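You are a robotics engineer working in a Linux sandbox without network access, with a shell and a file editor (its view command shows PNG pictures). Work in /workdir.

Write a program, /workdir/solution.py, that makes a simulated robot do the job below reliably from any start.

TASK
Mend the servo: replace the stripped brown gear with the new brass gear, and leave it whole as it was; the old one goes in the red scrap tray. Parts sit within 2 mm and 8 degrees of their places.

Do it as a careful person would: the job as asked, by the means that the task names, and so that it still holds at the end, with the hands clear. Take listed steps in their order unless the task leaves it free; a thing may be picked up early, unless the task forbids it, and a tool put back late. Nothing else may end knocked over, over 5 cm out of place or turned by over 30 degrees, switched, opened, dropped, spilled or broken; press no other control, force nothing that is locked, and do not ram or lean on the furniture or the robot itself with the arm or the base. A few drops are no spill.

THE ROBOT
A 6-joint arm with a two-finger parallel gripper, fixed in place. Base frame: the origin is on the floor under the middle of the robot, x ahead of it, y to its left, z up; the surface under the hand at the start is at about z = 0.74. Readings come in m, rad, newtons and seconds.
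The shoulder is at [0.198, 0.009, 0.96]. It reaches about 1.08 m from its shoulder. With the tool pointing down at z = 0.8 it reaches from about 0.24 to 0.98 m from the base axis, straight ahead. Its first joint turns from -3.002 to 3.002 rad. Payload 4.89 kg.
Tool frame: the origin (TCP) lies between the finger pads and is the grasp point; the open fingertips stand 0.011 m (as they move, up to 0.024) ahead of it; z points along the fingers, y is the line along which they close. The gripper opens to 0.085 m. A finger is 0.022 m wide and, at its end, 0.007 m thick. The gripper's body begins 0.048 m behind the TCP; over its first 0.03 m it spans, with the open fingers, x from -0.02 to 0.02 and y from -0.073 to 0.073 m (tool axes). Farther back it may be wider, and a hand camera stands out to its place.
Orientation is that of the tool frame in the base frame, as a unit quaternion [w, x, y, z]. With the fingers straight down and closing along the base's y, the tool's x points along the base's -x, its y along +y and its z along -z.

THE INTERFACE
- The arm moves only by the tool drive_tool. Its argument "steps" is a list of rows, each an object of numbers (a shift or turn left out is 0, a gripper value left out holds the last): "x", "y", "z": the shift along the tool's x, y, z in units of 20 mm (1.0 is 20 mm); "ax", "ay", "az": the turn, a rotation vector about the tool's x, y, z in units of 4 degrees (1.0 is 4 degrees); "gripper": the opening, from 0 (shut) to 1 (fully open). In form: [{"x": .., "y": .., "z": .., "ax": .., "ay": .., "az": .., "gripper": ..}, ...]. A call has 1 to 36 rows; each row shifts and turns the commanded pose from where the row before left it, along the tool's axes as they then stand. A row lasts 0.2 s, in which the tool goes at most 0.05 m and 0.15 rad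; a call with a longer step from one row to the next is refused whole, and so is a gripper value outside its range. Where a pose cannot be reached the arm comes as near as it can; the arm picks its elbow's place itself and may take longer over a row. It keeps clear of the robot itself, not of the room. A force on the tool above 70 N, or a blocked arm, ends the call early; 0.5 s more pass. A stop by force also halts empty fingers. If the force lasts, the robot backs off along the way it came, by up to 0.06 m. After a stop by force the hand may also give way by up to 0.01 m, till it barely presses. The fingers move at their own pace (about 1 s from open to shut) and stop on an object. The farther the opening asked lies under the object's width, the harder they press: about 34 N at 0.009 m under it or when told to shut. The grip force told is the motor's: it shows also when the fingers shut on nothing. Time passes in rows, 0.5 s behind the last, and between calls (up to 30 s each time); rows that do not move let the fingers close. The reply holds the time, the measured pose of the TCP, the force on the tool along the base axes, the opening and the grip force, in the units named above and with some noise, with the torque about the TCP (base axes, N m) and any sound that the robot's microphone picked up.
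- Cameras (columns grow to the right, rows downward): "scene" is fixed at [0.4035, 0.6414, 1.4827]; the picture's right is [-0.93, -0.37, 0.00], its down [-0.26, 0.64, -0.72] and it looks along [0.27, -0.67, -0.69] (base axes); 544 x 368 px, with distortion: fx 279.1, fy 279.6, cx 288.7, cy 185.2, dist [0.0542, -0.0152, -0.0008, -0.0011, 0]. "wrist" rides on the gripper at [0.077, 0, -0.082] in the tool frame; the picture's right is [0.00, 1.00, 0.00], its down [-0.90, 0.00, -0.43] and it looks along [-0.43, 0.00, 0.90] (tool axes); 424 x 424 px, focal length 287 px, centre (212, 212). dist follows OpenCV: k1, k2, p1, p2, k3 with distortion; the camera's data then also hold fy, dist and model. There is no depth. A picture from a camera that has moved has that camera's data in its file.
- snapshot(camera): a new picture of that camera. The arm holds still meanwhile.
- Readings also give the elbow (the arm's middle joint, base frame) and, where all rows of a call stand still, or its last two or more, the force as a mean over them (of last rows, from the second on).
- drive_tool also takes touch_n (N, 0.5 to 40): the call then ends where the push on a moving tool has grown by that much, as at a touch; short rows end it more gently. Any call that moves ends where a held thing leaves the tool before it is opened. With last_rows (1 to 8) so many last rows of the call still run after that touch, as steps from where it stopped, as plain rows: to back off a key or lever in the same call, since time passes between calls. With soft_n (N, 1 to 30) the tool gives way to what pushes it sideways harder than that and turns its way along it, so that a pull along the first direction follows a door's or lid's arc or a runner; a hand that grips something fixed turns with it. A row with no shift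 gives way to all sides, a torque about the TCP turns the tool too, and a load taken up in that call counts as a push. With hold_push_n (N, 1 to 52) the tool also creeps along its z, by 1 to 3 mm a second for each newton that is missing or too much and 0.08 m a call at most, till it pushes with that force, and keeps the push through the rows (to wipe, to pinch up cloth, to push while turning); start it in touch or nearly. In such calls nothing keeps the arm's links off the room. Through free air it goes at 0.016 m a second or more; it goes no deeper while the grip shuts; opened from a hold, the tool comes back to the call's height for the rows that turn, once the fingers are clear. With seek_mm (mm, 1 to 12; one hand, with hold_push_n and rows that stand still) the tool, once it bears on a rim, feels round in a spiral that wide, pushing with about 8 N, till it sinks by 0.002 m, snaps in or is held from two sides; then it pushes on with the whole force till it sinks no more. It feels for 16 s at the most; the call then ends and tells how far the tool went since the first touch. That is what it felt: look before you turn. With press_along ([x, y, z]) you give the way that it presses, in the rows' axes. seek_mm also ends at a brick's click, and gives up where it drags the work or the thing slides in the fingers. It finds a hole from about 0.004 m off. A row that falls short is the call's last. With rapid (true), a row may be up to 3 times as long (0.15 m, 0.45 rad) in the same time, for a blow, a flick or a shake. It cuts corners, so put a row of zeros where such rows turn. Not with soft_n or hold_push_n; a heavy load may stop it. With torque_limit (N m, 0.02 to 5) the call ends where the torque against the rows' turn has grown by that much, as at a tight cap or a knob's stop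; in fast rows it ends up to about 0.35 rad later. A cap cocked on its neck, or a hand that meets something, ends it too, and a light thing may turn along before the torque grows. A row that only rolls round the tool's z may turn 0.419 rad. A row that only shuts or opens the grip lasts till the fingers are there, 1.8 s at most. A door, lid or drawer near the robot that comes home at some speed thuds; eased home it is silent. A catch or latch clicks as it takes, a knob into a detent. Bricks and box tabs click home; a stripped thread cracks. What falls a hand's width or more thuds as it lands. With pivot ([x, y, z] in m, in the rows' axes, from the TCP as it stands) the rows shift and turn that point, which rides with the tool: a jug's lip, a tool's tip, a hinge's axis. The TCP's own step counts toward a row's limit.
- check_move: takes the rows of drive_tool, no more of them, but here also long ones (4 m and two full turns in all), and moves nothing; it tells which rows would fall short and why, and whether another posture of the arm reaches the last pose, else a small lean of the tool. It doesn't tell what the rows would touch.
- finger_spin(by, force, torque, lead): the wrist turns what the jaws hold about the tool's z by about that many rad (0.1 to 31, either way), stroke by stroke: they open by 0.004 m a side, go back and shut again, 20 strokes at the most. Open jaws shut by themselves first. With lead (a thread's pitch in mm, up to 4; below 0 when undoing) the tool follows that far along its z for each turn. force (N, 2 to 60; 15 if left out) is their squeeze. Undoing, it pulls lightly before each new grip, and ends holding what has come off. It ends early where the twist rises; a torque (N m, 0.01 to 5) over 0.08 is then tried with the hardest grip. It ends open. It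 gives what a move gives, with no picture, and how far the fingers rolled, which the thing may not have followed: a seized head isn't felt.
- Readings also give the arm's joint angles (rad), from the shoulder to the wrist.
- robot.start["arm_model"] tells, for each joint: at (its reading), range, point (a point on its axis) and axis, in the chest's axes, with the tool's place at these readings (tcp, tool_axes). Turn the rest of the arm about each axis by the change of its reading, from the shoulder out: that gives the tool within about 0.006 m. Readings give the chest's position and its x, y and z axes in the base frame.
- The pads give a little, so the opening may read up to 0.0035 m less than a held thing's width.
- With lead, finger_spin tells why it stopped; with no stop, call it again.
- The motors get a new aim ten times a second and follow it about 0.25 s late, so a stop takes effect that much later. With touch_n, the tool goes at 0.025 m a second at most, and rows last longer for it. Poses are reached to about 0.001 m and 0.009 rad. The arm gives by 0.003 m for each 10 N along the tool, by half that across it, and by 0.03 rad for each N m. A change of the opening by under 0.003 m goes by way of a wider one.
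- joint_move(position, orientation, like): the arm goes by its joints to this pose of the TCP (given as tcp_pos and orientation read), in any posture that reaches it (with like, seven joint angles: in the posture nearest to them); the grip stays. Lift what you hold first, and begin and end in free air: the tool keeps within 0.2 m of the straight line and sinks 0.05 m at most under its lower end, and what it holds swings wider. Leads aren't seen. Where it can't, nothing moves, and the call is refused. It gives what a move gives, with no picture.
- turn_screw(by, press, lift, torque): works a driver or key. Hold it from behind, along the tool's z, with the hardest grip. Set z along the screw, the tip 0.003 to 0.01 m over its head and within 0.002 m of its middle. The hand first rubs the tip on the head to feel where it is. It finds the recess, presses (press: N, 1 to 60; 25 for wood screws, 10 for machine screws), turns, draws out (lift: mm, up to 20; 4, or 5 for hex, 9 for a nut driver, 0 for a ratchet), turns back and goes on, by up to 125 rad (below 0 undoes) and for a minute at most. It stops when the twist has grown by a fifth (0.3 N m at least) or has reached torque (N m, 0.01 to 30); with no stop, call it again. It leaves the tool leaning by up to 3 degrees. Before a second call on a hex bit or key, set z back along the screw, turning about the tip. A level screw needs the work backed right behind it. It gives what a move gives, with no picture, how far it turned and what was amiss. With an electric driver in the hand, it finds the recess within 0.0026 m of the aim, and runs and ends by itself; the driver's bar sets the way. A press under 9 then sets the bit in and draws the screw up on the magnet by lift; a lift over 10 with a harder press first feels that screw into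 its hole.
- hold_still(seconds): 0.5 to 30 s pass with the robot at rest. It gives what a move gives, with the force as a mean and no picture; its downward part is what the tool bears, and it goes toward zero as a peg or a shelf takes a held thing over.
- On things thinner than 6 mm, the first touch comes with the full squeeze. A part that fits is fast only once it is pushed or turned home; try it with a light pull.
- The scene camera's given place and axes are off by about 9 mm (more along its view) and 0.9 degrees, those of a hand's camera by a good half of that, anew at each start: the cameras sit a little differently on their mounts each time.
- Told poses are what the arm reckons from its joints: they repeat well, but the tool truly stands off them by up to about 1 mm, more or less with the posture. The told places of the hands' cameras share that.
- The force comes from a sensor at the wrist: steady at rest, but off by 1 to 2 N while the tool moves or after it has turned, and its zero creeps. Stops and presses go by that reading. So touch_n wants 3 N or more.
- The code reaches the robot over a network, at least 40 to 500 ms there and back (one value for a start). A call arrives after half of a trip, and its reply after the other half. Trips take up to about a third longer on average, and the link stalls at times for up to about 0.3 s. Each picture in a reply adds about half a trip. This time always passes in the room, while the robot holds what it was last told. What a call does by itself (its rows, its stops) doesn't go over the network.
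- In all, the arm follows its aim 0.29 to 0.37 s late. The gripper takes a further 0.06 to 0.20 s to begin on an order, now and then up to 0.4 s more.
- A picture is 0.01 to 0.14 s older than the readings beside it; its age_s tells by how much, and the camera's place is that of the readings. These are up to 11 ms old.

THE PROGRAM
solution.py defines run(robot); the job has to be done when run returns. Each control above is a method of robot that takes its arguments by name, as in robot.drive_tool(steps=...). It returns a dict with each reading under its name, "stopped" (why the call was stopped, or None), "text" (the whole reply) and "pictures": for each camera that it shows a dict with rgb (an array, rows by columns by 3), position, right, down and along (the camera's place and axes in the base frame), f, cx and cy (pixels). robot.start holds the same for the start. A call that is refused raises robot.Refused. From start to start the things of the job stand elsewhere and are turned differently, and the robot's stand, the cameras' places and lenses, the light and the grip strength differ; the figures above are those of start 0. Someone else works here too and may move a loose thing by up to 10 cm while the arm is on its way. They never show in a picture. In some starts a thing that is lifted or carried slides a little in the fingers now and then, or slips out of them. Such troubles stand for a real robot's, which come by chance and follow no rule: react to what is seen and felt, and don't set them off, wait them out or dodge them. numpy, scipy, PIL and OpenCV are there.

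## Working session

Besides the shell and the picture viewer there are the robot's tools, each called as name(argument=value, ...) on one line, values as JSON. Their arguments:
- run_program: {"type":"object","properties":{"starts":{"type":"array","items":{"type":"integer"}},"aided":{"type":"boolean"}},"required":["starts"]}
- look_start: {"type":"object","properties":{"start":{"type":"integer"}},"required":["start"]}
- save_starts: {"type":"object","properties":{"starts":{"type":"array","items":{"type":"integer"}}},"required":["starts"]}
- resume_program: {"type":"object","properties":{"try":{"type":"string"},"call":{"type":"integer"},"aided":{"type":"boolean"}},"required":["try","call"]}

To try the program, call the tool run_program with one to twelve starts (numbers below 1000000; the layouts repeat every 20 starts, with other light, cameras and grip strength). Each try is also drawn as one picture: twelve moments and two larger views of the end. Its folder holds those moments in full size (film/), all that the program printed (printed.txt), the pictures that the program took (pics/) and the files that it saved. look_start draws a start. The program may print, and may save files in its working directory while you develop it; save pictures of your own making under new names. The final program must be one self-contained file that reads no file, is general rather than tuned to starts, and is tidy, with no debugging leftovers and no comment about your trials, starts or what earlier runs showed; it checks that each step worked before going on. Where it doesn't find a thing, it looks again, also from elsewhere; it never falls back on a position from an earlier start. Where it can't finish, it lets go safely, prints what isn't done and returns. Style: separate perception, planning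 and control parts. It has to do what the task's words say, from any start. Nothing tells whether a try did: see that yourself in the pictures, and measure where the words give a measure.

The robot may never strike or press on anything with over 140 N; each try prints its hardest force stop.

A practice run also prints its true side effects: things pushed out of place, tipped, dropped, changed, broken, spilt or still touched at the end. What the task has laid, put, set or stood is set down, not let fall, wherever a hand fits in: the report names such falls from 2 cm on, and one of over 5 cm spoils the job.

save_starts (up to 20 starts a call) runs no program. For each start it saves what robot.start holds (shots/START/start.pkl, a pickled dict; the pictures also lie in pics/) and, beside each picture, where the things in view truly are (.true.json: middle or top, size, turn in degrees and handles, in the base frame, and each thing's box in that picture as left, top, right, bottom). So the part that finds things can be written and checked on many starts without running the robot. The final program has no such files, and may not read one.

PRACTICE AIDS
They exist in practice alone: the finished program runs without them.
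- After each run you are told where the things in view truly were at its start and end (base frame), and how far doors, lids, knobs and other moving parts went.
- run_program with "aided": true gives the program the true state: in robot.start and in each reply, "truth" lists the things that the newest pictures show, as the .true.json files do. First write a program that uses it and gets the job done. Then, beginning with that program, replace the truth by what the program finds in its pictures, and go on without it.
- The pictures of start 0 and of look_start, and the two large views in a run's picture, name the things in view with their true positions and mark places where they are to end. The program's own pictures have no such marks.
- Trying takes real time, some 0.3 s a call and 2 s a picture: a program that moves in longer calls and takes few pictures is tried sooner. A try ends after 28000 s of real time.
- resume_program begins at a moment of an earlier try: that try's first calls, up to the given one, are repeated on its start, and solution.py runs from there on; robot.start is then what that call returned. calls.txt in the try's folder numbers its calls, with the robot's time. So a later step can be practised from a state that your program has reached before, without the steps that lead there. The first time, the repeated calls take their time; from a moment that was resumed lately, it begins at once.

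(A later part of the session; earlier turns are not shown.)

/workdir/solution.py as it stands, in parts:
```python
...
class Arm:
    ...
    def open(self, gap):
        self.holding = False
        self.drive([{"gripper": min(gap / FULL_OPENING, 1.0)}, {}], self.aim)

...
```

run_program(starts=[421029,600018,600011,40,3246,21017,27003,600002,600005,600008,600012,600015], aided=true)

```text
start 421029: the program ran to its end; ended at 514 s after 282 calls; force stops 0; side effects: none; picture: runs/037_start421029/film.png
truly, at the start (base frame, m): servo in its vice middle [0.677, -0.277, 0.779], turned -85.0 degrees; new brass gear middle [0.631, -0.472, 0.75], turned -48.0 degrees; black gear cover middle [0.677, -0.277, 0.808], turned -85.0 degrees; red servo wheel middle [0.676, -0.261, 0.829], turned -85.0 degrees; scrap tray top [0.7, -0.097, 0.744], turned -80.0 degrees; white servo tray middle [0.652, -0.517, 0.749], turned -95.0 degrees
truly, at the end (base frame, m): servo in its vice middle [0.677, -0.277, 0.779], turned -85.0 degrees; black gear cover middle [0.677, -0.277, 0.808], turned -85.0 degrees; red servo wheel middle [0.676, -0.261, 0.829], turned -85.0 degrees; stripped brown gear middle [0.7, -0.097, 0.75], turned -8.0 degrees; scrap tray top [0.7, -0.097, 0.744], turned -80.0 degrees; red scrap tray middle [0.7, -0.097, 0.755], turned -80.0 degrees; servo leaflet middle [0.907, -0.2, 0.873], turned -90.0 degrees
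The servo is mended and the brown gear is in the scrap tray.
TRUTH ok; 56 pics cpu 12;

start 600018: the program ran to its end; ended at 516 s after 279 calls; force stops 0; side effects: none; picture: runs/037_start600018/film.png
truly, at the start (base frame, m): servo in its vice middle [0.632, -0.257, 0.779], turned -134.0 degrees; new brass gear middle [0.605, -0.517, 0.75], turned -150.0 degrees; black gear cover middle [0.632, -0.257, 0.808], turned -134.0 degrees; red servo wheel middle [0.643, -0.246, 0.829], turned -134.0 degrees; scrap tray top [0.664, -0.046, 0.744], turned -98.0 degrees
truly, at the end (base frame, m): servo in its vice middle [0.632, -0.257, 0.779], turned -134.0 degrees; black gear cover middle [0.632, -0.257, 0.808], turned -134.0 degrees; red servo wheel middle [0.643, -0.246, 0.829], turned -133.0 degrees; stripped brown gear middle [0.664, -0.046, 0.75], turned -4.0 degrees; scrap tray top [0.664, -0.046, 0.744], turned -98.0 degrees; red scrap tray middle [0.664, -0.046, 0.755], turned -98.0 degrees; servo leaflet middle [0.914, -0.193, 0.873], turned -91.0 degrees
The servo is mended and the brown gear is in the scrap tray.
TRUTH ok; 56 pics cpu 12;

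start 600011: the program ran to its end; ended at 589 s after 280 calls; force stops 0; side effects: none; picture: runs/037_start600011/film.png
truly, at the start (base frame, m): servo in its vice middle [0.534, -0.283, 0.779], turned -48.0 degrees; new brass gear middle [0.665, -0.229, 0.746], turned 177.0 degrees; black gear cover middle [0.534, -0.283, 0.808], turned -48.0 degrees; red servo wheel middle [0.523, -0.271, 0.829], turned -48.0 degrees; scrap tray top [0.603, -0.067, 0.744], turned -84.0 degrees; white servo tray middle [0.615, -0.515, 0.749], turned -90.0 degrees; red scrap tray middle [0.603, -0.067, 0.755], turned -84.0 degrees; servo leaflet middle [0.849, -0.269, 0.873], turned -93.0 degrees
truly, at the end (base frame, m): servo in its vice middle [0.533, -0.283, 0.779], turned -48.0 degrees; grey output gear middle [0.523, -0.271, 0.819], turned -48.0 degrees; black gear cover middle [0.533, -0.283, 0.808], turned -48.0 degrees; red servo wheel middle [0.522, -0.271, 0.829], turned -48.0 degrees; stripped brown gear middle [0.604, -0.067, 0.75], turned 1.0 degrees; scrap tray top [0.603, -0.067, 0.744], turned -84.0 degrees; red scrap tray middle [0.603, -0.067, 0.755], turned -84.0 degrees; servo leaflet middle [0.849, -0.269, 0.873], turned -93.0 degrees
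The servo is mended and the brown gear is in the scrap tray.
TRUTH ok; 56 pics cpu 11;

start 40: the program ran to its end; ended at 496 s after 286 calls; force stops 0; side effects: none; picture: runs/037_start40/film.png
truly, at the start (base frame, m): servo in its vice middle [0.589, -0.279, 0.779], turned -44.0 degrees; new brass gear middle [0.622, -0.472, 0.75], turned 102.0 degrees; black gear cover middle [0.589, -0.279, 0.808], turned -44.0 degrees; red servo wheel middle [0.578, -0.268, 0.829], turned -44.0 degrees; scrap tray top [0.631, -0.096, 0.744], turned -72.0 degrees; teal junior t-shirt middle [0.616, 0.299, 0.778], its own corners (two of the hem, then the upper outer ends) [[0.609, 0.276, 0.773], [0.642, 0.297, 0.746], [0.557, 0.323, 0.745], [0.712, 0.36, 0.745]], the middle of its top edge [0.631, 0.369, 0.746], 17% lying open; white laundry tub middle [0.61, 0.31, 0.775], turned 0.0 degrees; red scrap tray middle [0.631, -0.096, 0.755], turned -72.0 degrees
truly, at the end (base frame, m): servo in its vice middle [0.589, -0.279, 0.779], turned -44.0 degrees; black gear cover middle [0.589, -0.279, 0.808], turned -44.0 degrees; red servo wheel middle [0.578, -0.268, 0.829], turned -43.0 degrees; stripped brown gear middle [0.631, -0.096, 0.75], turned -9.0 degrees; scrap tray top [0.631, -0.096, 0.744], turned -72.0 degrees; red scrap tray middle [0.631, -0.096, 0.755], turned -72.0 degrees; servo leaflet middle [0.865, -0.295, 0.873], turned -88.0 degrees
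The servo is mended and the brown gear is in the scrap tray.
TRUTH ok; 56 pics cpu 11;

start 3246: the program ran to its end; ended at 529 s after 277 calls; force stops 0; side effects: none; picture: runs/037_start3246/film.png
truly, at the start (base frame, m): servo in its vice middle [0.323, 0.546, 0.779], turned 7.0 degrees; new brass gear middle [0.629, 0.498, 0.75], turned 100.0 degrees; black gear cover middle [0.323, 0.546, 0.808], turned 7.0 degrees; red servo wheel middle [0.307, 0.544, 0.829], turned 7.0 degrees; scrap tray top [0.162, 0.589, 0.744], turned 20.0 degrees; red scrap tray middle [0.162, 0.589, 0.755], turned 20.0 degrees; teal junior t-shirt middle [-0.199, 0.566, 0.778], its own corners (two of the hem, then the upper outer ends) [[-0.176, 0.559, 0.773], [-0.197, 0.592, 0.746], [-0.223, 0.507, 0.745], [-0.259, 0.662, 0.745]], the middle of its top edge [-0.268, 0.581, 0.746], 17% lying open; white laundry tub middle [-0.21, 0.56, 0.775], turned 90.0 degrees
truly, at the end (base frame, m): servo in its vice middle [0.323, 0.546, 0.779], turned 7.0 degrees; black gear cover middle [0.323, 0.546, 0.808], turned 7.0 degrees; red servo wheel middle [0.307, 0.544, 0.829], turned 7.0 degrees; stripped brown gear middle [0.161, 0.59, 0.75], turned 75.0 degrees; scrap tray top [0.162, 0.589, 0.744], turned 20.0 degrees; red scrap tray middle [0.162, 0.589, 0.755], turned 20.0 degrees; servo leaflet middle [0.332, 0.803, 0.873], turned 0.0 degrees
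The servo is mended and the brown gear is in the scrap tray.
TRUTH ok; 56 pics cpu 11;

start 21017: the program ran to its end; ended at 564 s after 275 calls; force stops 0; side effects: none; picture: runs/037_start21017/film.png
truly, at the start (base frame, m): servo in its vice middle [0.274, 0.509, 0.779], turned 10.0 degrees; new brass gear middle [0.511, 0.406, 0.746], turned -44.0 degrees; grey output gear middle [0.258, 0.506, 0.819], turned 10.0 degrees; black gear cover middle [0.274, 0.509, 0.808], turned 10.0 degrees; red servo wheel middle [0.258, 0.506, 0.829], turned 10.0 degrees; scrap tray top [0.125, 0.629, 0.744], turned 0.0 degrees; servo leaflet middle [0.303, 0.808, 0.873], turned 0.0 degrees; red scrap tray middle [0.125, 0.629, 0.755], turned 0.0 degrees; white servo tray middle [0.564, 0.579, 0.749], turned -3.0 degrees
truly, at the end (base frame, m): servo in its vice middle [0.273, 0.509, 0.779], turned 10.0 degrees; grey output gear middle [0.258, 0.506, 0.819], turned 10.0 degrees; black gear cover middle [0.273, 0.509, 0.808], turned 10.0 degrees; red servo wheel middle [0.258, 0.506, 0.829], turned 10.0 degrees; stripped brown gear middle [0.124, 0.629, 0.75], turned 79.0 degrees; scrap tray top [0.125, 0.63, 0.744], turned 0.0 degrees; red scrap tray middle [0.125, 0.63, 0.755], turned 0.0 degrees; servo leaflet middle [0.303, 0.808, 0.873], turned 0.0 degrees
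The servo is mended and the brown gear is in the scrap tray.
TRUTH ok; 56 pics cpu 11;

start 27003: the program ran to its end; ended at 527 s after 285 calls; force stops 0; side effects: none; picture: runs/037_start27003/film.png
truly, at the start (base frame, m): servo in its vice middle [0.271, 0.493, 0.779], turned -44.0 degrees; new brass gear middle [0.316, 0.612, 0.746], turned -106.0 degrees; black gear cover middle [0.271, 0.493, 0.808], turned -44.0 degrees; red servo wheel middle [0.259, 0.505, 0.829], turned -44.0 degrees; scrap tray top [0.122, 0.592, 0.744], turned 0.0 degrees; white servo tray middle [0.54, 0.554, 0.749], turned 3.0 degrees; servo leaflet middle [0.312, 0.804, 0.873], turned 4.0 degrees; red scrap tray middle [0.122, 0.592, 0.755], turned 0.0 degrees
truly, at the end (base frame, m): servo in its vice middle [0.271, 0.493, 0.779], turned -44.0 degrees; grey output gear middle [0.259, 0.505, 0.819], turned -52.0 degrees; black gear cover middle [0.271, 0.493, 0.808], turned -44.0 degrees; red servo wheel middle [0.259, 0.504, 0.829], turned -44.0 degrees; stripped brown gear middle [0.122, 0.593, 0.75], turned 78.0 degrees; scrap tray top [0.122, 0.592, 0.744], turned 0.0 degrees; red scrap tray middle [0.122, 0.592, 0.755], turned 0.0 degrees; servo leaflet middle [0.312, 0.804, 0.873], turned 4.0 degrees
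The servo is mended and the brown gear is in the scrap tray.
TRUTH ok; 56 pics cpu 11;

start 600002: the program ran to its end; ended at 586 s after 283 calls; force stops 0; side effects: none; picture: runs/037_start600002/film.png
truly, at the start (base frame, m): servo in its vice middle [0.679, -0.308, 0.779], turned -61.0 degrees; new brass gear middle [0.583, -0.209, 0.746], turned -81.0 degrees; black gear cover middle [0.679, -0.308, 0.808], turned -61.0 degrees; red servo wheel middle [0.671, -0.294, 0.829], turned -61.0 degrees; scrap tray top [0.609, -0.042, 0.744], turned -77.0 degrees; teal junior t-shirt middle [0.616, 0.299, 0.778], its own corners (two of the hem, then the upper outer ends) [[0.609, 0.276, 0.773], [0.642, 0.297, 0.746], [0.557, 0.323, 0.745], [0.712, 0.36, 0.745]], the middle of its top edge [0.631, 0.369, 0.746], 17% lying open; white laundry tub middle [0.61, 0.31, 0.775], turned 0.0 degrees; red scrap tray middle [0.609, -0.042, 0.755], turned -77.0 degrees
truly, at the end (base frame, m): servo in its vice middle [0.678, -0.308, 0.779], turned -61.0 degrees; black gear cover middle [0.678, -0.308, 0.808], turned -61.0 degrees; red servo wheel middle [0.671, -0.294, 0.829], turned -61.0 degrees; stripped brown gear middle [0.608, -0.044, 0.75], turned -4.0 degrees; scrap tray top [0.609, -0.042, 0.744], turned -77.0 degrees; red scrap tray middle [0.609, -0.042, 0.755], turned -77.0 degrees; servo leaflet middle [0.865, -0.26, 0.873], turned -90.0 degrees
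The servo is mended and the brown gear is in the scrap tray.
TRUTH ok; 56 pics cpu 12;

start 600005: the program ran to its end; ended at 555 s after 299 calls; force stops 0; side effects: none; picture: runs/037_start600005/film.png
truly, at the start (base frame, m): servo in its vice middle [0.578, -0.268, 0.779], turned -78.0 degrees; new brass gear middle [0.673, -0.438, 0.746], turned 174.0 degrees; black gear cover middle [0.578, -0.268, 0.808], turned -78.0 degrees; red servo wheel middle [0.575, -0.252, 0.829], turned -78.0 degrees; scrap tray top [0.712, -0.237, 0.744], turned 175.0 degrees; white servo tray middle [0.68, -0.591, 0.749], turned -92.0 degrees
truly, at the end (base frame, m): servo in its vice middle [0.578, -0.268, 0.779], turned -78.0 degrees; grey output gear middle [0.575, -0.252, 0.819], turned -78.0 degrees; black gear cover middle [0.578, -0.268, 0.808], turned -78.0 degrees; red servo wheel middle [0.575, -0.252, 0.829], turned -78.0 degrees; stripped brown gear middle [0.712, -0.238, 0.75], turned -7.0 degrees; scrap tray top [0.712, -0.237, 0.744], turned 175.0 degrees; red scrap tray middle [0.712, -0.237, 0.755], turned 175.0 degrees; servo leaflet middle [0.914, -0.332, 0.873], turned -89.0 degrees
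The servo is mended and the brown gear is in the scrap tray.
TRUTH ok; 58 pics cpu 11; fit(cover) Slipped(); stopped in row 1: the held thing left the tool

start 600008: the program ran to its end; ended at 504 s after 294 calls; force stops 0; side effects: none; picture: runs/037_start600008/film.png
truly, at the start (base frame, m): servo in its vice middle [0.248, 0.634, 0.779], turned -8.0 degrees; new brass gear middle [0.327, 0.509, 0.746], turned -57.0 degrees; black gear cover middle [0.248, 0.634, 0.808], turned -8.0 degrees; red servo wheel middle [0.232, 0.636, 0.829], turned -8.0 degrees; scrap tray top [0.295, 0.379, 0.744], turned 90.0 degrees; red scrap tray middle [0.295, 0.379, 0.755], turned 90.0 degrees; white servo tray middle [0.597, 0.575, 0.749], turned -4.0 degrees
truly, at the end (base frame, m): servo in its vice middle [0.248, 0.634, 0.779], turned -8.0 degrees; black gear cover middle [0.248, 0.634, 0.808], turned -8.0 degrees; red servo wheel middle [0.232, 0.636, 0.829], turned -8.0 degrees; stripped brown gear middle [0.294, 0.378, 0.75], turned 52.0 degrees; scrap tray top [0.295, 0.379, 0.744], turned 90.0 degrees; red scrap tray middle [0.295, 0.379, 0.755], turned 90.0 degrees
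The servo is mended and the brown gear is in the scrap tray.
TRUTH ok; 64 pics cpu 19; measure(cover)

start 600012: the program ran to its end; ended at 521 s after 271 calls; force stops 0; side effects: none; picture: runs/037_start600012/film.png
truly, at the start (base frame, m): servo in its vice middle [0.661, -0.272, 0.779], turned -108.0 degrees; new brass gear middle [0.663, -0.154, 0.746], turned -43.0 degrees; black gear cover middle [0.661, -0.272, 0.808], turned -108.0 degrees; red servo wheel middle [0.666, -0.257, 0.829], turned -108.0 degrees; scrap tray top [0.776, -0.096, 0.744], turned -103.0 degrees; red scrap tray middle [0.776, -0.096, 0.755], turned -103.0 degrees; white servo tray middle [0.709, -0.49, 0.749], turned -103.0 degrees; servo leaflet middle [0.962, -0.299, 0.873], turned -88.0 degrees
truly, at the end (base frame, m): servo in its vice middle [0.661, -0.272, 0.779], turned -108.0 degrees; grey output gear middle [0.666, -0.257, 0.819], turned -108.0 degrees; black gear cover middle [0.661, -0.272, 0.808], turned -108.0 degrees; red servo wheel middle [0.666, -0.256, 0.829], turned -108.0 degrees; stripped brown gear middle [0.776, -0.096, 0.75], turned -13.0 degrees; scrap tray top [0.776, -0.096, 0.744], turned -103.0 degrees; red scrap tray middle [0.776, -0.096, 0.755], turned -103.0 degrees; servo leaflet middle [0.962, -0.299, 0.873], turned -88.0 degrees
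The servo is mended and the brown gear is in the scrap tray.
TRUTH ok; 56 pics cpu 11;

start 600015: the program ran to its end; ended at 540 s after 286 calls; force stops 0; side effects: none; picture: runs/037_start600015/film.png
truly, at the start (base frame, m): servo in its vice middle [0.526, -0.296, 0.779], turned -84.0 degrees; new brass gear middle [0.635, -0.374, 0.746], turned 135.0 degrees; black gear cover middle [0.526, -0.296, 0.808], turned -84.0 degrees; red servo wheel middle [0.525, -0.28, 0.829], turned -84.0 degrees; scrap tray top [0.66, -0.269, 0.744], turned -13.0 degrees; teal junior t-shirt middle [0.616, 0.3, 0.778], its own corners (two of the hem, then the upper outer ends) [[0.609, 0.276, 0.773], [0.641, 0.298, 0.746], [0.557, 0.323, 0.745], [0.711, 0.36, 0.745]], the middle of its top edge [0.631, 0.369, 0.746], 17% lying open; white laundry tub middle [0.61, 0.31, 0.775], turned 0.0 degrees
truly, at the end (base frame, m): servo in its vice middle [0.526, -0.296, 0.779], turned -84.0 degrees; grey output gear middle [0.525, -0.28, 0.819], turned -82.0 degrees; black gear cover middle [0.526, -0.296, 0.808], turned -84.0 degrees; red servo wheel middle [0.525, -0.28, 0.829], turned -84.0 degrees; stripped brown gear middle [0.66, -0.27, 0.75], turned -22.0 degrees; scrap tray top [0.66, -0.269, 0.744], turned -13.0 degrees; servo leaflet middle [0.849, -0.256, 0.873], turned -91.0 degrees; red scrap tray middle [0.66, -0.269, 0.755], turned -13.0 degrees; white servo tray middle [0.607, -0.532, 0.749], turned -89.0 degrees
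The servo is mended and the brown gear is in the scrap tray.
TRUTH ok; 61 pics cpu 14; measure(cover); SANK
```

```bash
cd /workdir && cat dev/build.sh && dev/build.sh && grep -c "development logging" solution.py; wc -l solution.py; python -c "import ast;ast.parse(open('solution.py').read())"; grep -n "open(\|truth\|pickle\|imwrite" solution.py
```

```text
#!/bin/bash
cd /workdir; cat src/[a-f]_*.py > solution.py; [ "$1" = dev ] && cat dev/wrap.py >> solution.py; [ -n "$2" ] && cat $2 >> solution.py; python -c "import solution" ; rm -rf __pycache__; wc -l solution.py
1217 solution.py
0
1217 solution.py
824:    def open(self, gap):
929:        self.arm.open(0)
1104:        arm.open(part.width + FINGER_ROOM)
1118:            arm.open(part.width + FINGER_ROOM)
1130:        self.arm.open(part.width + FINGER_ROOM)
1142:        self.arm.open(part.width + FINGER_ROOM)
```

```bash
cd /workdir && sed -n 1,520p solution.py
```

```text
"""Mend the servo: swap its stripped gear for the new brass one and close it up again.

Wheel, cover and output gear (with the bearing left on it) are laid on the table, the worn
gear goes into the scrap tray, and the new gear and the other parts are fitted in reverse order.

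Sections: geometry, the things of the job, perception, planning, control, the job.
Lengths are in metres, except in the descriptions of shapes, which are in millimetres.
"""
from collections import Counter
from contextlib import suppress
from dataclasses import dataclass, replace
from functools import cached_property
from itertools import cycle

import cv2
import numpy as np
from scipy.optimize import least_squares
from scipy.spatial.transform import Rotation

# ======================================================================================
# Geometry
# ======================================================================================

MM = 1e-3
DEG = np.pi / 180
UP = np.array([0.0, 0.0, 1.0])


def rotation(vector):
    return Rotation.from_rotvec(vector).as_matrix()


def rotation_vector(matrix):
    return Rotation.from_matrix(matrix).as_rotvec()


def wrap(angle, period=2 * np.pi):
    return (angle + period / 2) % period - period / 2


def heading(angle):
    """Level unit vector(s) at the given angle(s) from the x axis."""
    return np.stack([np.cos(angle), np.sin(angle), np.zeros_like(angle)], -1)


def level_distance(a, b):
    return np.linalg.norm(np.asarray(a)[..., :2] - np.asarray(b)[..., :2], axis=-1)


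class Pose:
    """A place p and axes R (as columns)."""

    def __init__(self, p=(0, 0, 0), R=np.eye(3)):
        self.p, self.R = np.array(p, float), np.array(R, float)

    @classmethod
    def upright(cls, p, yaw=0.0):
        return cls(p, rotation(yaw * UP))

    @classmethod
    def downward(cls, p, yaw):
        """A tool pose with the fingers down and the x axis, the camera's side, at yaw."""
        return cls(p, rotation(yaw * UP) @ np.diag([1.0, -1.0, -1.0]))

    def __matmul__(self, other):
        return Pose(self.outer(other.p), self.R @ other.R)

    def inverse(self):
        return Pose(-self.p @ self.R, self.R.T)

    def outer(self, points):
        return np.asarray(points) @ self.R.T + self.p

    def inner(self, points):
        return (np.asarray(points) - self.p) @ self.R

    def shifted(self, shift):
        return Pose(self.p + shift, self.R)

    def at_height(self, z):
        return Pose([self.p[0], self.p[1], z], self.R)

    def turned(self, vector, about=None):
        about = self.p if about is None else about
        turn = rotation(vector)
        return Pose(about + turn @ (self.p - about), turn @ self.R)

    @property
    def yaw(self):
        return np.arctan2(self.R[1, 0], self.R[0, 0])


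class Box:
    def __init__(self, x, y, z):
        self.low, self.high = np.sort(np.array([x, y, z], float)).T * MM

    def distance(self, points):
        """How far points lie outside, negative within."""
        return np.maximum(self.low - points, points - self.high).max(-1)

    def points(self, spacing=6 * MM):
        axes = [np.linspace(a, b, int((b - a) / spacing) + 2) for a, b in zip(self.low, self.high)]
        return np.stack(np.meshgrid(*axes), -1).reshape(-1, 3)


class Cylinder:
    def __init__(self, radius, z):
        self.radius, self.z = radius * MM, np.array(z) * MM

    def distance(self, points):
        radial = np.hypot(points[..., 0], points[..., 1]) - self.radius
        return np.maximum(radial, np.maximum(self.z[0] - points[..., 2], points[..., 2] - self.z[1]))

    def points(self):
        rim = self.radius * heading(np.arange(0, 360, 15) * DEG)
        return np.concatenate([rim + z * UP for z in self.z])


# Which colour mix is stronger inside an outline than outside it; ANY takes any contrast.
ANY, DARK, RED, BLUE = (0, 0, 0), (-0.8, -0.2, 0), (0.8, -1.6, 0.8), (-0.8, 0, 0.8)
NAVY, NOT_NAVY = (-1.2, 0, 0.7), (1.2, 0, -0.7)
# An outline shows always, or only where the wall that it bounds faces to or from the camera.
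ALWAYS, NEAR_SIDE, FAR_SIDE = 0, 1, -1


@dataclass
class Outline:
    """Points on an edge of a thing, with their outward directions."""
    points: np.ndarray
    outward: np.ndarray
    size: float             # half the width of what it bounds
    colour: tuple
    side: int = ALWAYS
    blur: float = 0.5       # how sharply it shows, in pixels
    share: float = 1.0      # how much it counts among the thing's outlines


def circles(radius, z, colour, centres=((0, 0, 0),), size=None, **style):
    outward = heading(np.linspace(0, 2 * np.pi, int(8 + 3 * radius) // 2 * 2, endpoint=False))
    points = np.concatenate([centre + radius * outward + z * UP for centre in centres])
    return Outline(points * MM, np.tile(outward, (len(centres), 1)), (size or radius) * MM, colour, **style)


def rectangle(length, width, z, colour, **style):
    points, outward = [], []
    for quarter, (reach, span) in enumerate([(length, width), (width, length)] * 2):
        out, along = heading(quarter * np.pi / 2), heading((quarter + 1) * np.pi / 2)
        for step in np.linspace(-0.44, 0.44, 20):
            points.append(out * reach / 2 + along * span * step + z * UP)
            outward.append(out)
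    return Outline(np.array(points) * MM, np.array(outward), width / 2 * MM, colour, **style)


class Shape:
    """A thing's solids and the outlines by which it is seen. Its origin is amid its foot."""

    def __init__(self, solids, outlines=(), period=0.0):
        self.solids, self.period = solids, period
        if outlines:
            counts = [len(o.points) for o in outlines]
            self.points = np.concatenate([o.points for o in outlines])
            self.outward = np.concatenate([o.outward for o in outlines])
            self.colour = np.repeat([o.colour for o in outlines], counts, 0).astype(np.float32)
            self.size = np.repeat([o.size for o in outlines], counts)
            self.side = np.repeat([o.side for o in outlines], counts)
            self.blur = np.repeat([o.blur for o in outlines], counts)
            self.share = np.repeat([o.share / n for o, n in zip(outlines, counts)], counts)
            self.radius = np.hypot(*self.points.T[:2]).max()
            self.middle = self.points[:, 2].mean() * UP

    def distance(self, points):
        return np.min([solid.distance(points) for solid in self.solids], 0)

    def body(self):
        return np.concatenate([solid.points() for solid in self.solids])


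def like_turned(pose, shape, yaw):
    """Of the poses in which a shape looks the same, the one whose yaw is nearest to the given one."""
    turn = wrap(yaw - pose.yaw)
    return pose.turned((turn - (wrap(turn, shape.period) if shape.period else 0)) * UP)


# ======================================================================================
# The things of the job
# ======================================================================================

NOMINAL_TABLE_Z = 0.74
FULL_OPENING = 0.085


def fingertip_reach(gap):
    """How far the fingertips stand ahead of the TCP at an opening."""
    return np.interp(gap / MM, [0, 10, 22, 34, 45, 60, 85], [24.2, 24.5, 24.3, 23.5, 22, 19.1, 10.9]) * MM


def hand_shape(gap):
    """Fingers, linkage, body and camera in the tool frame."""
    half, tip = gap / 2 / MM, fingertip_reach(gap) / MM
    solids = [Box((-40, 40), (-45, 45), (-140, -78)), Box((-20, 20), (-73, 73), (-78, -48))]
    for side in (-1, 1):
        solids += [Box((-11.5, 11.5), (side * half, side * (half + 8)), (tip - 18, tip)),
                   Box((-12, 12), (side * half, side * (half + 17)), (tip - 38, tip - 18)),
                   Box((-20, 20), (side * (half - 2), side * (0.6 * half + 48)), (-48, tip - 38))]
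    return Shape(solids)


CAMERA_BODY = Box((40, 105), (-35, 35), (-125, -68))

PLATE_OUTLINE = rectangle(119.9, 83.9, 11.6, BLUE)
VICE_SOLIDS = [Box((-59, 59), (-41, 41), (0, 11.5)), Box((-41, 41), (-31, 31), (0, 30)),
               Box((-43, 43), (-15, 15), (0, 51)), Box((-33, 33), (-16, 16), (0, 52.5)),
               Box((-29, 14), (-12, 12), (54, 62))]
OUTPUT_X, MIDDLE_X = -16.0, 0.9

OPEN_SERVO = Shape(VICE_SOLIDS + [Box((-29, 14), (-12, 12), (54, 67)), Box((-19, 3), (-3, 3), (54, 78))],
                   [PLATE_OUTLINE, rectangle(67.5, 33.5, 53.1, RED, side=FAR_SIDE)], 2 * np.pi)
MIDDLE_PIN = Shape([Box((MIDDLE_X - 2.5, MIDDLE_X + 2.5), (-2.5, 2.5), (72, 78))])
CLOSED_SERVO = Shape(VICE_SOLIDS + [Box((-34, 34), (-17, 17), (54, 81))], [PLATE_OUTLINE], np.pi)
SCRAP_TRAY = Shape([Box((-58, 58), (y, y + 2), (0, 29)) for y in (-48, 46)]
                   + [Box((x, x + 2), (-48, 48), (0, 29)) for x in (-58, 56)],
                   [rectangle(120, 100, 30, RED, side=FAR_SIDE, blur=1.5),
                    rectangle(118, 98, 0, RED, side=NEAR_SIDE, blur=2)], np.pi)
TRAY_INSIDE = Box((-50, 50), (-40, 40), (-10, 20))
TRAY_FLOOR, WHEEL_HEIGHT = 4 * MM, 10 * MM

WHEEL = Shape([Cylinder(14, (4.5, 8.8)), Cylinder(7, (0, 4.5))],
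              [circles(0.9, 10, DARK, 11.5 * heading(np.arange(8) * 45 * DEG), share=2),
               circles(15, 9.1, RED, side=FAR_SIDE, blur=1), circles(14.5, 3.4, RED, side=NEAR_SIDE, blur=2)],
              45 * DEG)
COVER = Shape([Box((-33.5, 33.5), (-16.5, 16.5), (0, 27))],
              [rectangle(67.7, 33.7, 27.5, ANY, side=FAR_SIDE), rectangle(68.4, 34.4, 1, ANY, side=NEAR_SIDE)],
              np.pi)
OUTPUT_GEAR = Shape([Cylinder(11, (0, 5.2)), Cylinder(9, (6, 10.2)), Cylinder(5, (11, 16)), Cylinder(4, (16, 23.6))],
                    [circles(1.0, 23.9, DARK, blur=0.3),
                     circles(8.25, 10.6, NAVY, size=1.2), circles(6.3, 10.4, NOT_NAVY, size=1.2, share=0.5),
                     circles(12.3, 5.4, ANY, side=FAR_SIDE, blur=2), circles(12.3, 0, ANY, side=NEAR_SIDE, blur=2)])
GEAR = Shape([Cylinder(11, (0, 2.8)), Cylinder(4.5, (2.8, 11.6))],
             [circles(1.45, 11.9, ANY, blur=0.3, share=0.7),
              circles(12.3, 3, ANY, side=FAR_SIDE, blur=1.5), circles(12.3, 0.2, ANY, side=NEAR_SIDE, blur=1.5)])


def blueness(r, g, b):
    return np.log(b / np.maximum(r, g)).clip(0)


def redness(r, g, b):
    return (r - 2 * g + np.minimum(r, b)).clip(0) / (r + g + b)


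def yellowness(r, g, b):
    return 3 * (2 * g - r - b) / (r + g + b)


def darkness(r, g, b):
    return -np.log(r + 0.5 * g)


def greyness(r, g, b):
    return np.log(b) - 1.4 * np.log(r)


@dataclass(eq=False)
class Thing:
    name: str
    shape: Shape
    tint: callable          # the colour measure by which it stands out from what is around it


@dataclass(eq=False)
class Part(Thing):
    seat: tuple             # where its foot belongs on the servo (mm)
    tips: tuple             # where the fingertips go, from its foot (mm)
    width: float            # between the fingers there
    entry: float            # how high over its seat it first meets the servo
    clear: float            # how high over its seat it is free to move sideways
    slack: float            # how far off its seat's height it may appear and still be home
    push: float = 3.5       # the force that takes it home (N)
    grip_turn: float = 0.0  # of the fingers about its axis


SERVO = Thing("servo", CLOSED_SERVO, blueness)
TRAY = Thing("scrap tray", SCRAP_TRAY, redness)
RED_WHEEL = Part("wheel", WHEEL, redness, seat=(OUTPUT_X, 0, 84), tips=(0, 0, 1.3), width=29 * MM,
                 entry=7 * MM, clear=7 * MM, slack=1.3 * MM, push=5.5, grip_turn=15 * DEG)
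BLACK_COVER = Part("cover", COVER, darkness, seat=(0, 0, 54), tips=(0, 0, 5), width=34 * MM,
                   entry=13 * MM, clear=37 * MM, slack=1.3 * MM, push=5.5)
GREY_GEAR = Part("output gear", OUTPUT_GEAR, greyness, seat=(OUTPUT_X, 0, 67), tips=(0, 0, 12), width=9.6 * MM,
                 entry=11 * MM, clear=11 * MM, slack=3 * MM)
BROWN_GEAR = Part("brown gear", GEAR, darkness, seat=(MIDDLE_X, 0, 62), tips=(2, 0, 5), width=8.4 * MM,
                  entry=16 * MM, clear=16 * MM, slack=4.5 * MM)
BRASS_GEAR = replace(BROWN_GEAR, name="brass gear", tint=yellowness)


# ======================================================================================
# Perception
# ======================================================================================

FULL_CONTRAST = 0.08    # colour slope per pixel, as a share of the brightness, of a clear edge
WIDEST_SEARCH = 60      # pixels
GOOD_FIT = 0.65         # the score from which a shape counts as found
FAIR_FIT = 0.55         # the score that is enough where the shape is expected


class View:
    """A picture with its camera. `mount` corrects the told pose; `hiders` are (shape, pose)."""

    def __init__(self, picture, mount=Pose(), hiders=()):
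        self.rgb = np.asarray(picture["rgb"], np.float32)
        self.smooth = cv2.GaussianBlur(self.rgb, (0, 0), 0.7)
        axes = np.array([picture["right"], picture["down"], picture["along"]]).T
        self.told = Pose(picture["position"], rotation(rotation_vector(axes)))
        self.camera = self.told @ mount
        self.focal = np.array([picture["f"], picture.get("fy", picture["f"])])
        self.centre = np.array([picture["cx"], picture["cy"]]) - 0.5
        self.hiders = list(hiders)
        if picture.get("dist") is not None:
            matrix = np.diag([*self.focal, 1.0])
            matrix[:2, 2] = self.centre
            self.smooth = cv2.undistort(self.smooth, matrix, np.asarray(picture["dist"], float))

    @cached_property
    def slopes(self):
        """Each colour's change per column and row, as a share of the brightness there."""
        soft = cv2.GaussianBlur(self.smooth, (0, 0), 0.6)
        brightness = cv2.blur(soft.mean(2), (7, 7)) + 25
        slopes = np.array(np.gradient(soft, axis=(1, 0))) / brightness[..., None]
        return np.pad(slopes, [(0, 0), (WIDEST_SEARCH,) * 2, (WIDEST_SEARCH,) * 2, (0, 0)])

    def project(self, points, camera=None):
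        seen = (camera or self.camera).inner(points)
        return seen[..., :2] / np.maximum(seen[..., 2:], 1 * MM) * self.focal + self.centre

    def rays(self, pixels):
        flat = (np.asarray(pixels, float) - self.centre) / self.focal
        return np.concatenate([flat, np.ones_like(flat[..., :1])], -1) @ self.camera.R.T

    def on_level(self, pixels, z):
        rays = self.rays(pixels)
        return self.camera.p + rays * (z - self.camera.p[2]) / np.minimum(rays[..., 2:], -1e-3)

    def frames(self, pixels, margin=3):
        size = np.array(self.rgb.shape[1::-1])
        return ((pixels >= margin) & (pixels <= size - 1 - margin)).all(-1)

    def colours(self, pixels):
        grid = pixels.astype(np.float32)
        return cv2.remap(self.smooth, grid[..., 0], grid[..., 1], cv2.INTER_CUBIC,
                         borderMode=cv2.BORDER_REPLICATE)

    def hidden(self, points, more=()):
        """Which points have a solid between them and the camera."""
        rays = self.camera.p - points
        path = points[:, None] + rays[:, None] * np.linspace(0.01, 0.8, 80)[:, None]
        hidden = np.zeros(len(points), bool)
        for hiders, margin in ((self.hiders, 0.8 * MM), (more, 0)):
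            for shape, pose in hiders:
                hidden |= shape.distance(pose.inner(path)).min(1) < margin
        return hidden

    def silhouette(self, things):
        mask = np.zeros(self.rgb.shape[:2], np.uint8)
        for shape, pose in things:
            for solid in shape.solids:
                points = pose.outer(solid.points())
                points = points[self.camera.inner(points)[:, 2] > 0.02]
                if len(points) > 2:
                    hull = cv2.convexHull(np.round(self.project(points) * 8).astype(np.int32))
                    cv2.fillConvexPoly(mask, hull, 1, shift=3)
        return mask


class Edges:
    """The outline points of a shape that a view shows, and the picture's edges near them."""

    def __init__(self, view, shape, pose):
        points, outward = pose.outer(shape.points), shape.outward @ pose.R.T
        rays = view.camera.p - points
        expected = shape.side * (rays * outward).sum(1) >= 0
        resolved = (shape.size * view.focal[0] / np.linalg.norm(rays, axis=1) - 0.5).clip(0.1, 1)
        share = shape.share * resolved
        shown = expected & view.frames(view.project(points)) & ~view.hidden(points, [(shape, pose)])
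        self.view, self.shape, self.shown = view, shape, shown
        self.points, self.share, self.colour = shape.points[shown], share[shown], shape.colour[shown]
        self.coverage = self.share.sum() / share[expected].sum()
        self.place(pose)

    def place(self, pose):
        outward = self.shape.outward[self.shown] * 0.1 * MM
        self.pixels = self.view.project(pose.outer(self.points))
        along = self.view.project(pose.outer(self.points + np.cross(UP, outward))) - self.pixels
        away = self.view.project(pose.outer(self.points + outward)) - self.pixels
        normals = along[:, ::-1] * [1, -1] / np.linalg.norm(along, axis=1, keepdims=True)
        self.normals = normals * np.sign((normals * away).sum(1, keepdims=True))

    def best_shift(self, reach):
        """The score and the shift, within reach pixels, at which the outlines lie best."""
        span = 2 * reach + 1
        scores = np.zeros((span, span), np.float32)
        corners = np.round(self.pixels).astype(int) + WIDEST_SEARCH - reach
        for (column, row), (du, dv), colour, share in zip(corners, self.normals.tolist(), self.colour, self.share):
            across, down = self.view.slopes[:, row:row + span, column:column + span]
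            inward = cv2.addWeighted(across, -du, down, -dv, 0)
            if colour.any():
                contrast = cv2.transform(inward, colour[None]).clip(0)
            else:
                contrast = 0.6 * np.sqrt(cv2.transform(inward * inward, np.ones((1, 3))))
            scores += float(share) * contrast / (contrast + FULL_CONTRAST)
        _, score, _, place = cv2.minMaxLoc(scores)
        return score / self.share.sum(), np.array(place) - reach

    def match(self, reach):
        """Find each point's edge within reach pixels across the outline."""
        steps = np.arange(-reach - 1, reach + 1.01, 0.5)
        profile = self.view.colours(self.pixels[:, None] + self.normals[:, None] * steps[:, None])
        brightness = profile.mean((1, 2))[:, None] + 25
        inward, colour = profile[:, :-2] - profile[:, 2:], self.colour[:, None]
        contrast = np.where(colour.any(-1), (inward * colour).sum(-1), 0.6 * np.linalg.norm(inward, axis=-1))
        contrast /= brightness
        nearness = np.exp(-0.5 * (steps[2:-2] / reach) ** 2)
        peak = (contrast[:, 1:-1] * nearness).argmax(1) + 1
        before, top, after = (contrast[np.arange(len(peak)), peak + k] for k in (-1, 0, 1))
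        between = 0.5 * (after - before) / np.maximum(2 * top - before - after, 1e-6)
        self.offsets = steps[peak + 1] + 0.5 * between.clip(-1, 1)
        self.targets = self.pixels + self.normals * self.offsets[:, None]
        self.strength = (top / FULL_CONTRAST).clip(0, 1)

    def misfit(self, pose, camera=None):
        across = ((self.view.project(pose.outer(self.points), camera) - self.targets) * self.normals).sum(1)
        return across * self.strength / self.shape.blur[self.shown]

    def score(self):
        """The share of the shown outlines that lie on clear edges."""
        near = np.exp(-0.5 * (self.offsets / (0.7 + 0.5 * self.shape.blur[self.shown])) ** 2)
        return float(self.share @ (self.strength * near) / self.share.sum())


def search(view, shape, guess, reach, turns=(0.0,)):
    """The pose near guess, shifted on its level and turned by one of turns, that lies best."""
    middle = guess.outer(shape.middle)
    pixels = min(int(reach * view.focal[0] / np.linalg.norm(middle - view.camera.p)) + 1, WIDEST_SEARCH)
    best_score, best = 0, guess
    for turn in turns:
        pose = guess.turned(turn * UP)
        edges = Edges(view, shape, pose)
        if edges.coverage < 0.25:
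            continue
        score, shift = edges.best_shift(pixels)
        if score > best_score:
            best_score, best = score, pose.shifted(view.on_level(view.project(middle) + shift, middle[2]) - middle)
    return best


def refine(views, shape, guess, shift, turn, frame=None):
    """Fit a shape's pose to the edges in views; returns the pose and a score from 0 to 1.

    shift (mm) and turn (degrees) tell how far it may be off guess, along and about the axes of frame.
    """
    frame = frame or Pose(guess.p)
    spread = np.concatenate([np.array(shift) * MM, np.array(turn) * DEG])

    def posed(x):
        return guess.turned(frame.R @ (x * spread)[3:], frame.p).shifted(frame.R @ (x * spread)[:3])

    def misfit(x):
        pose = posed(x)
        errors = np.concatenate([e.misfit(pose) for e in edges])
        return np.concatenate([0.5 * errors / (1 + errors ** 2 / 4) ** 0.4, x])

    edges = [e for e in (Edges(view, shape, guess) for view in views) if e.coverage >= 0.25]
    if not edges:
        return guess, 0.0
    x = np.zeros(6)
    for reach in (3, 2, 2, 2):
        for e in edges:
            e.match(reach)
        x = least_squares(misfit, x, method="lm", max_nfev=60).x
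        for e in edges:
            e.place(posed(x))
    for e in edges:
        e.match(2)
    return posed(x), min(e.score() for e in edges)


def calibrate(views, things):
    """Find how the hand camera truly sits, from views of upright things, given as (shape, pose).

    Returns the mount's correction, the things' poses and each view's score for each thing.
    """
    def unpack(x):
        poses = [pose.shifted([dx, dy, 0]).turned(turn * UP)
                 for (_, pose), (dx, dy, turn) in zip(things, x[6:].reshape(-1, 3))]
        return Pose(x[:3], rotation(x[3:6])), poses

    def misfit(x):
        mount, poses = unpack(x)
        errors = [e.misfit(poses[k], e.view.told @ mount) for k, e in matches]
        return np.concatenate(errors + [x[:3] / (10 * MM), x[3:6] / DEG])

    x = np.zeros(6 + 3 * len(things))
    for reach in (25 * MM, 3 * MM):
        mount, poses = unpack(x)
        matches, scores = [], np.zeros((len(views), len(things)))
        for n, view in enumerate(views):
            view.camera = view.told @ mount
            for k, (shape, _) in enumerate(things):
                pose = search(view, shape, poses[k], reach)
                pose, scores[n, k] = refine([view], shape, pose, (8, 8, 8), (0.5, 0.5, 4))
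                if scores[n, k] > 0.5:
                    matches.append((k, Edges(view, shape, pose)))
                    matches[-1][1].match(2)
        x = least_squares(misfit, x, x_scale=MM, loss="soft_l1").x
    return *unpack(x), scores


def patches(view, thing, z, count):
    """Places on the level z where something of a thing's size and tint stands out the most."""
    size = thing.shape.radius * view.focal[0] / (1.15 * (view.camera.p[2] - z))
    tint = thing.tint(*cv2.split(view.smooth.clip(0) + 15))
    tint = (tint - np.median(tint)).clip(0)
```

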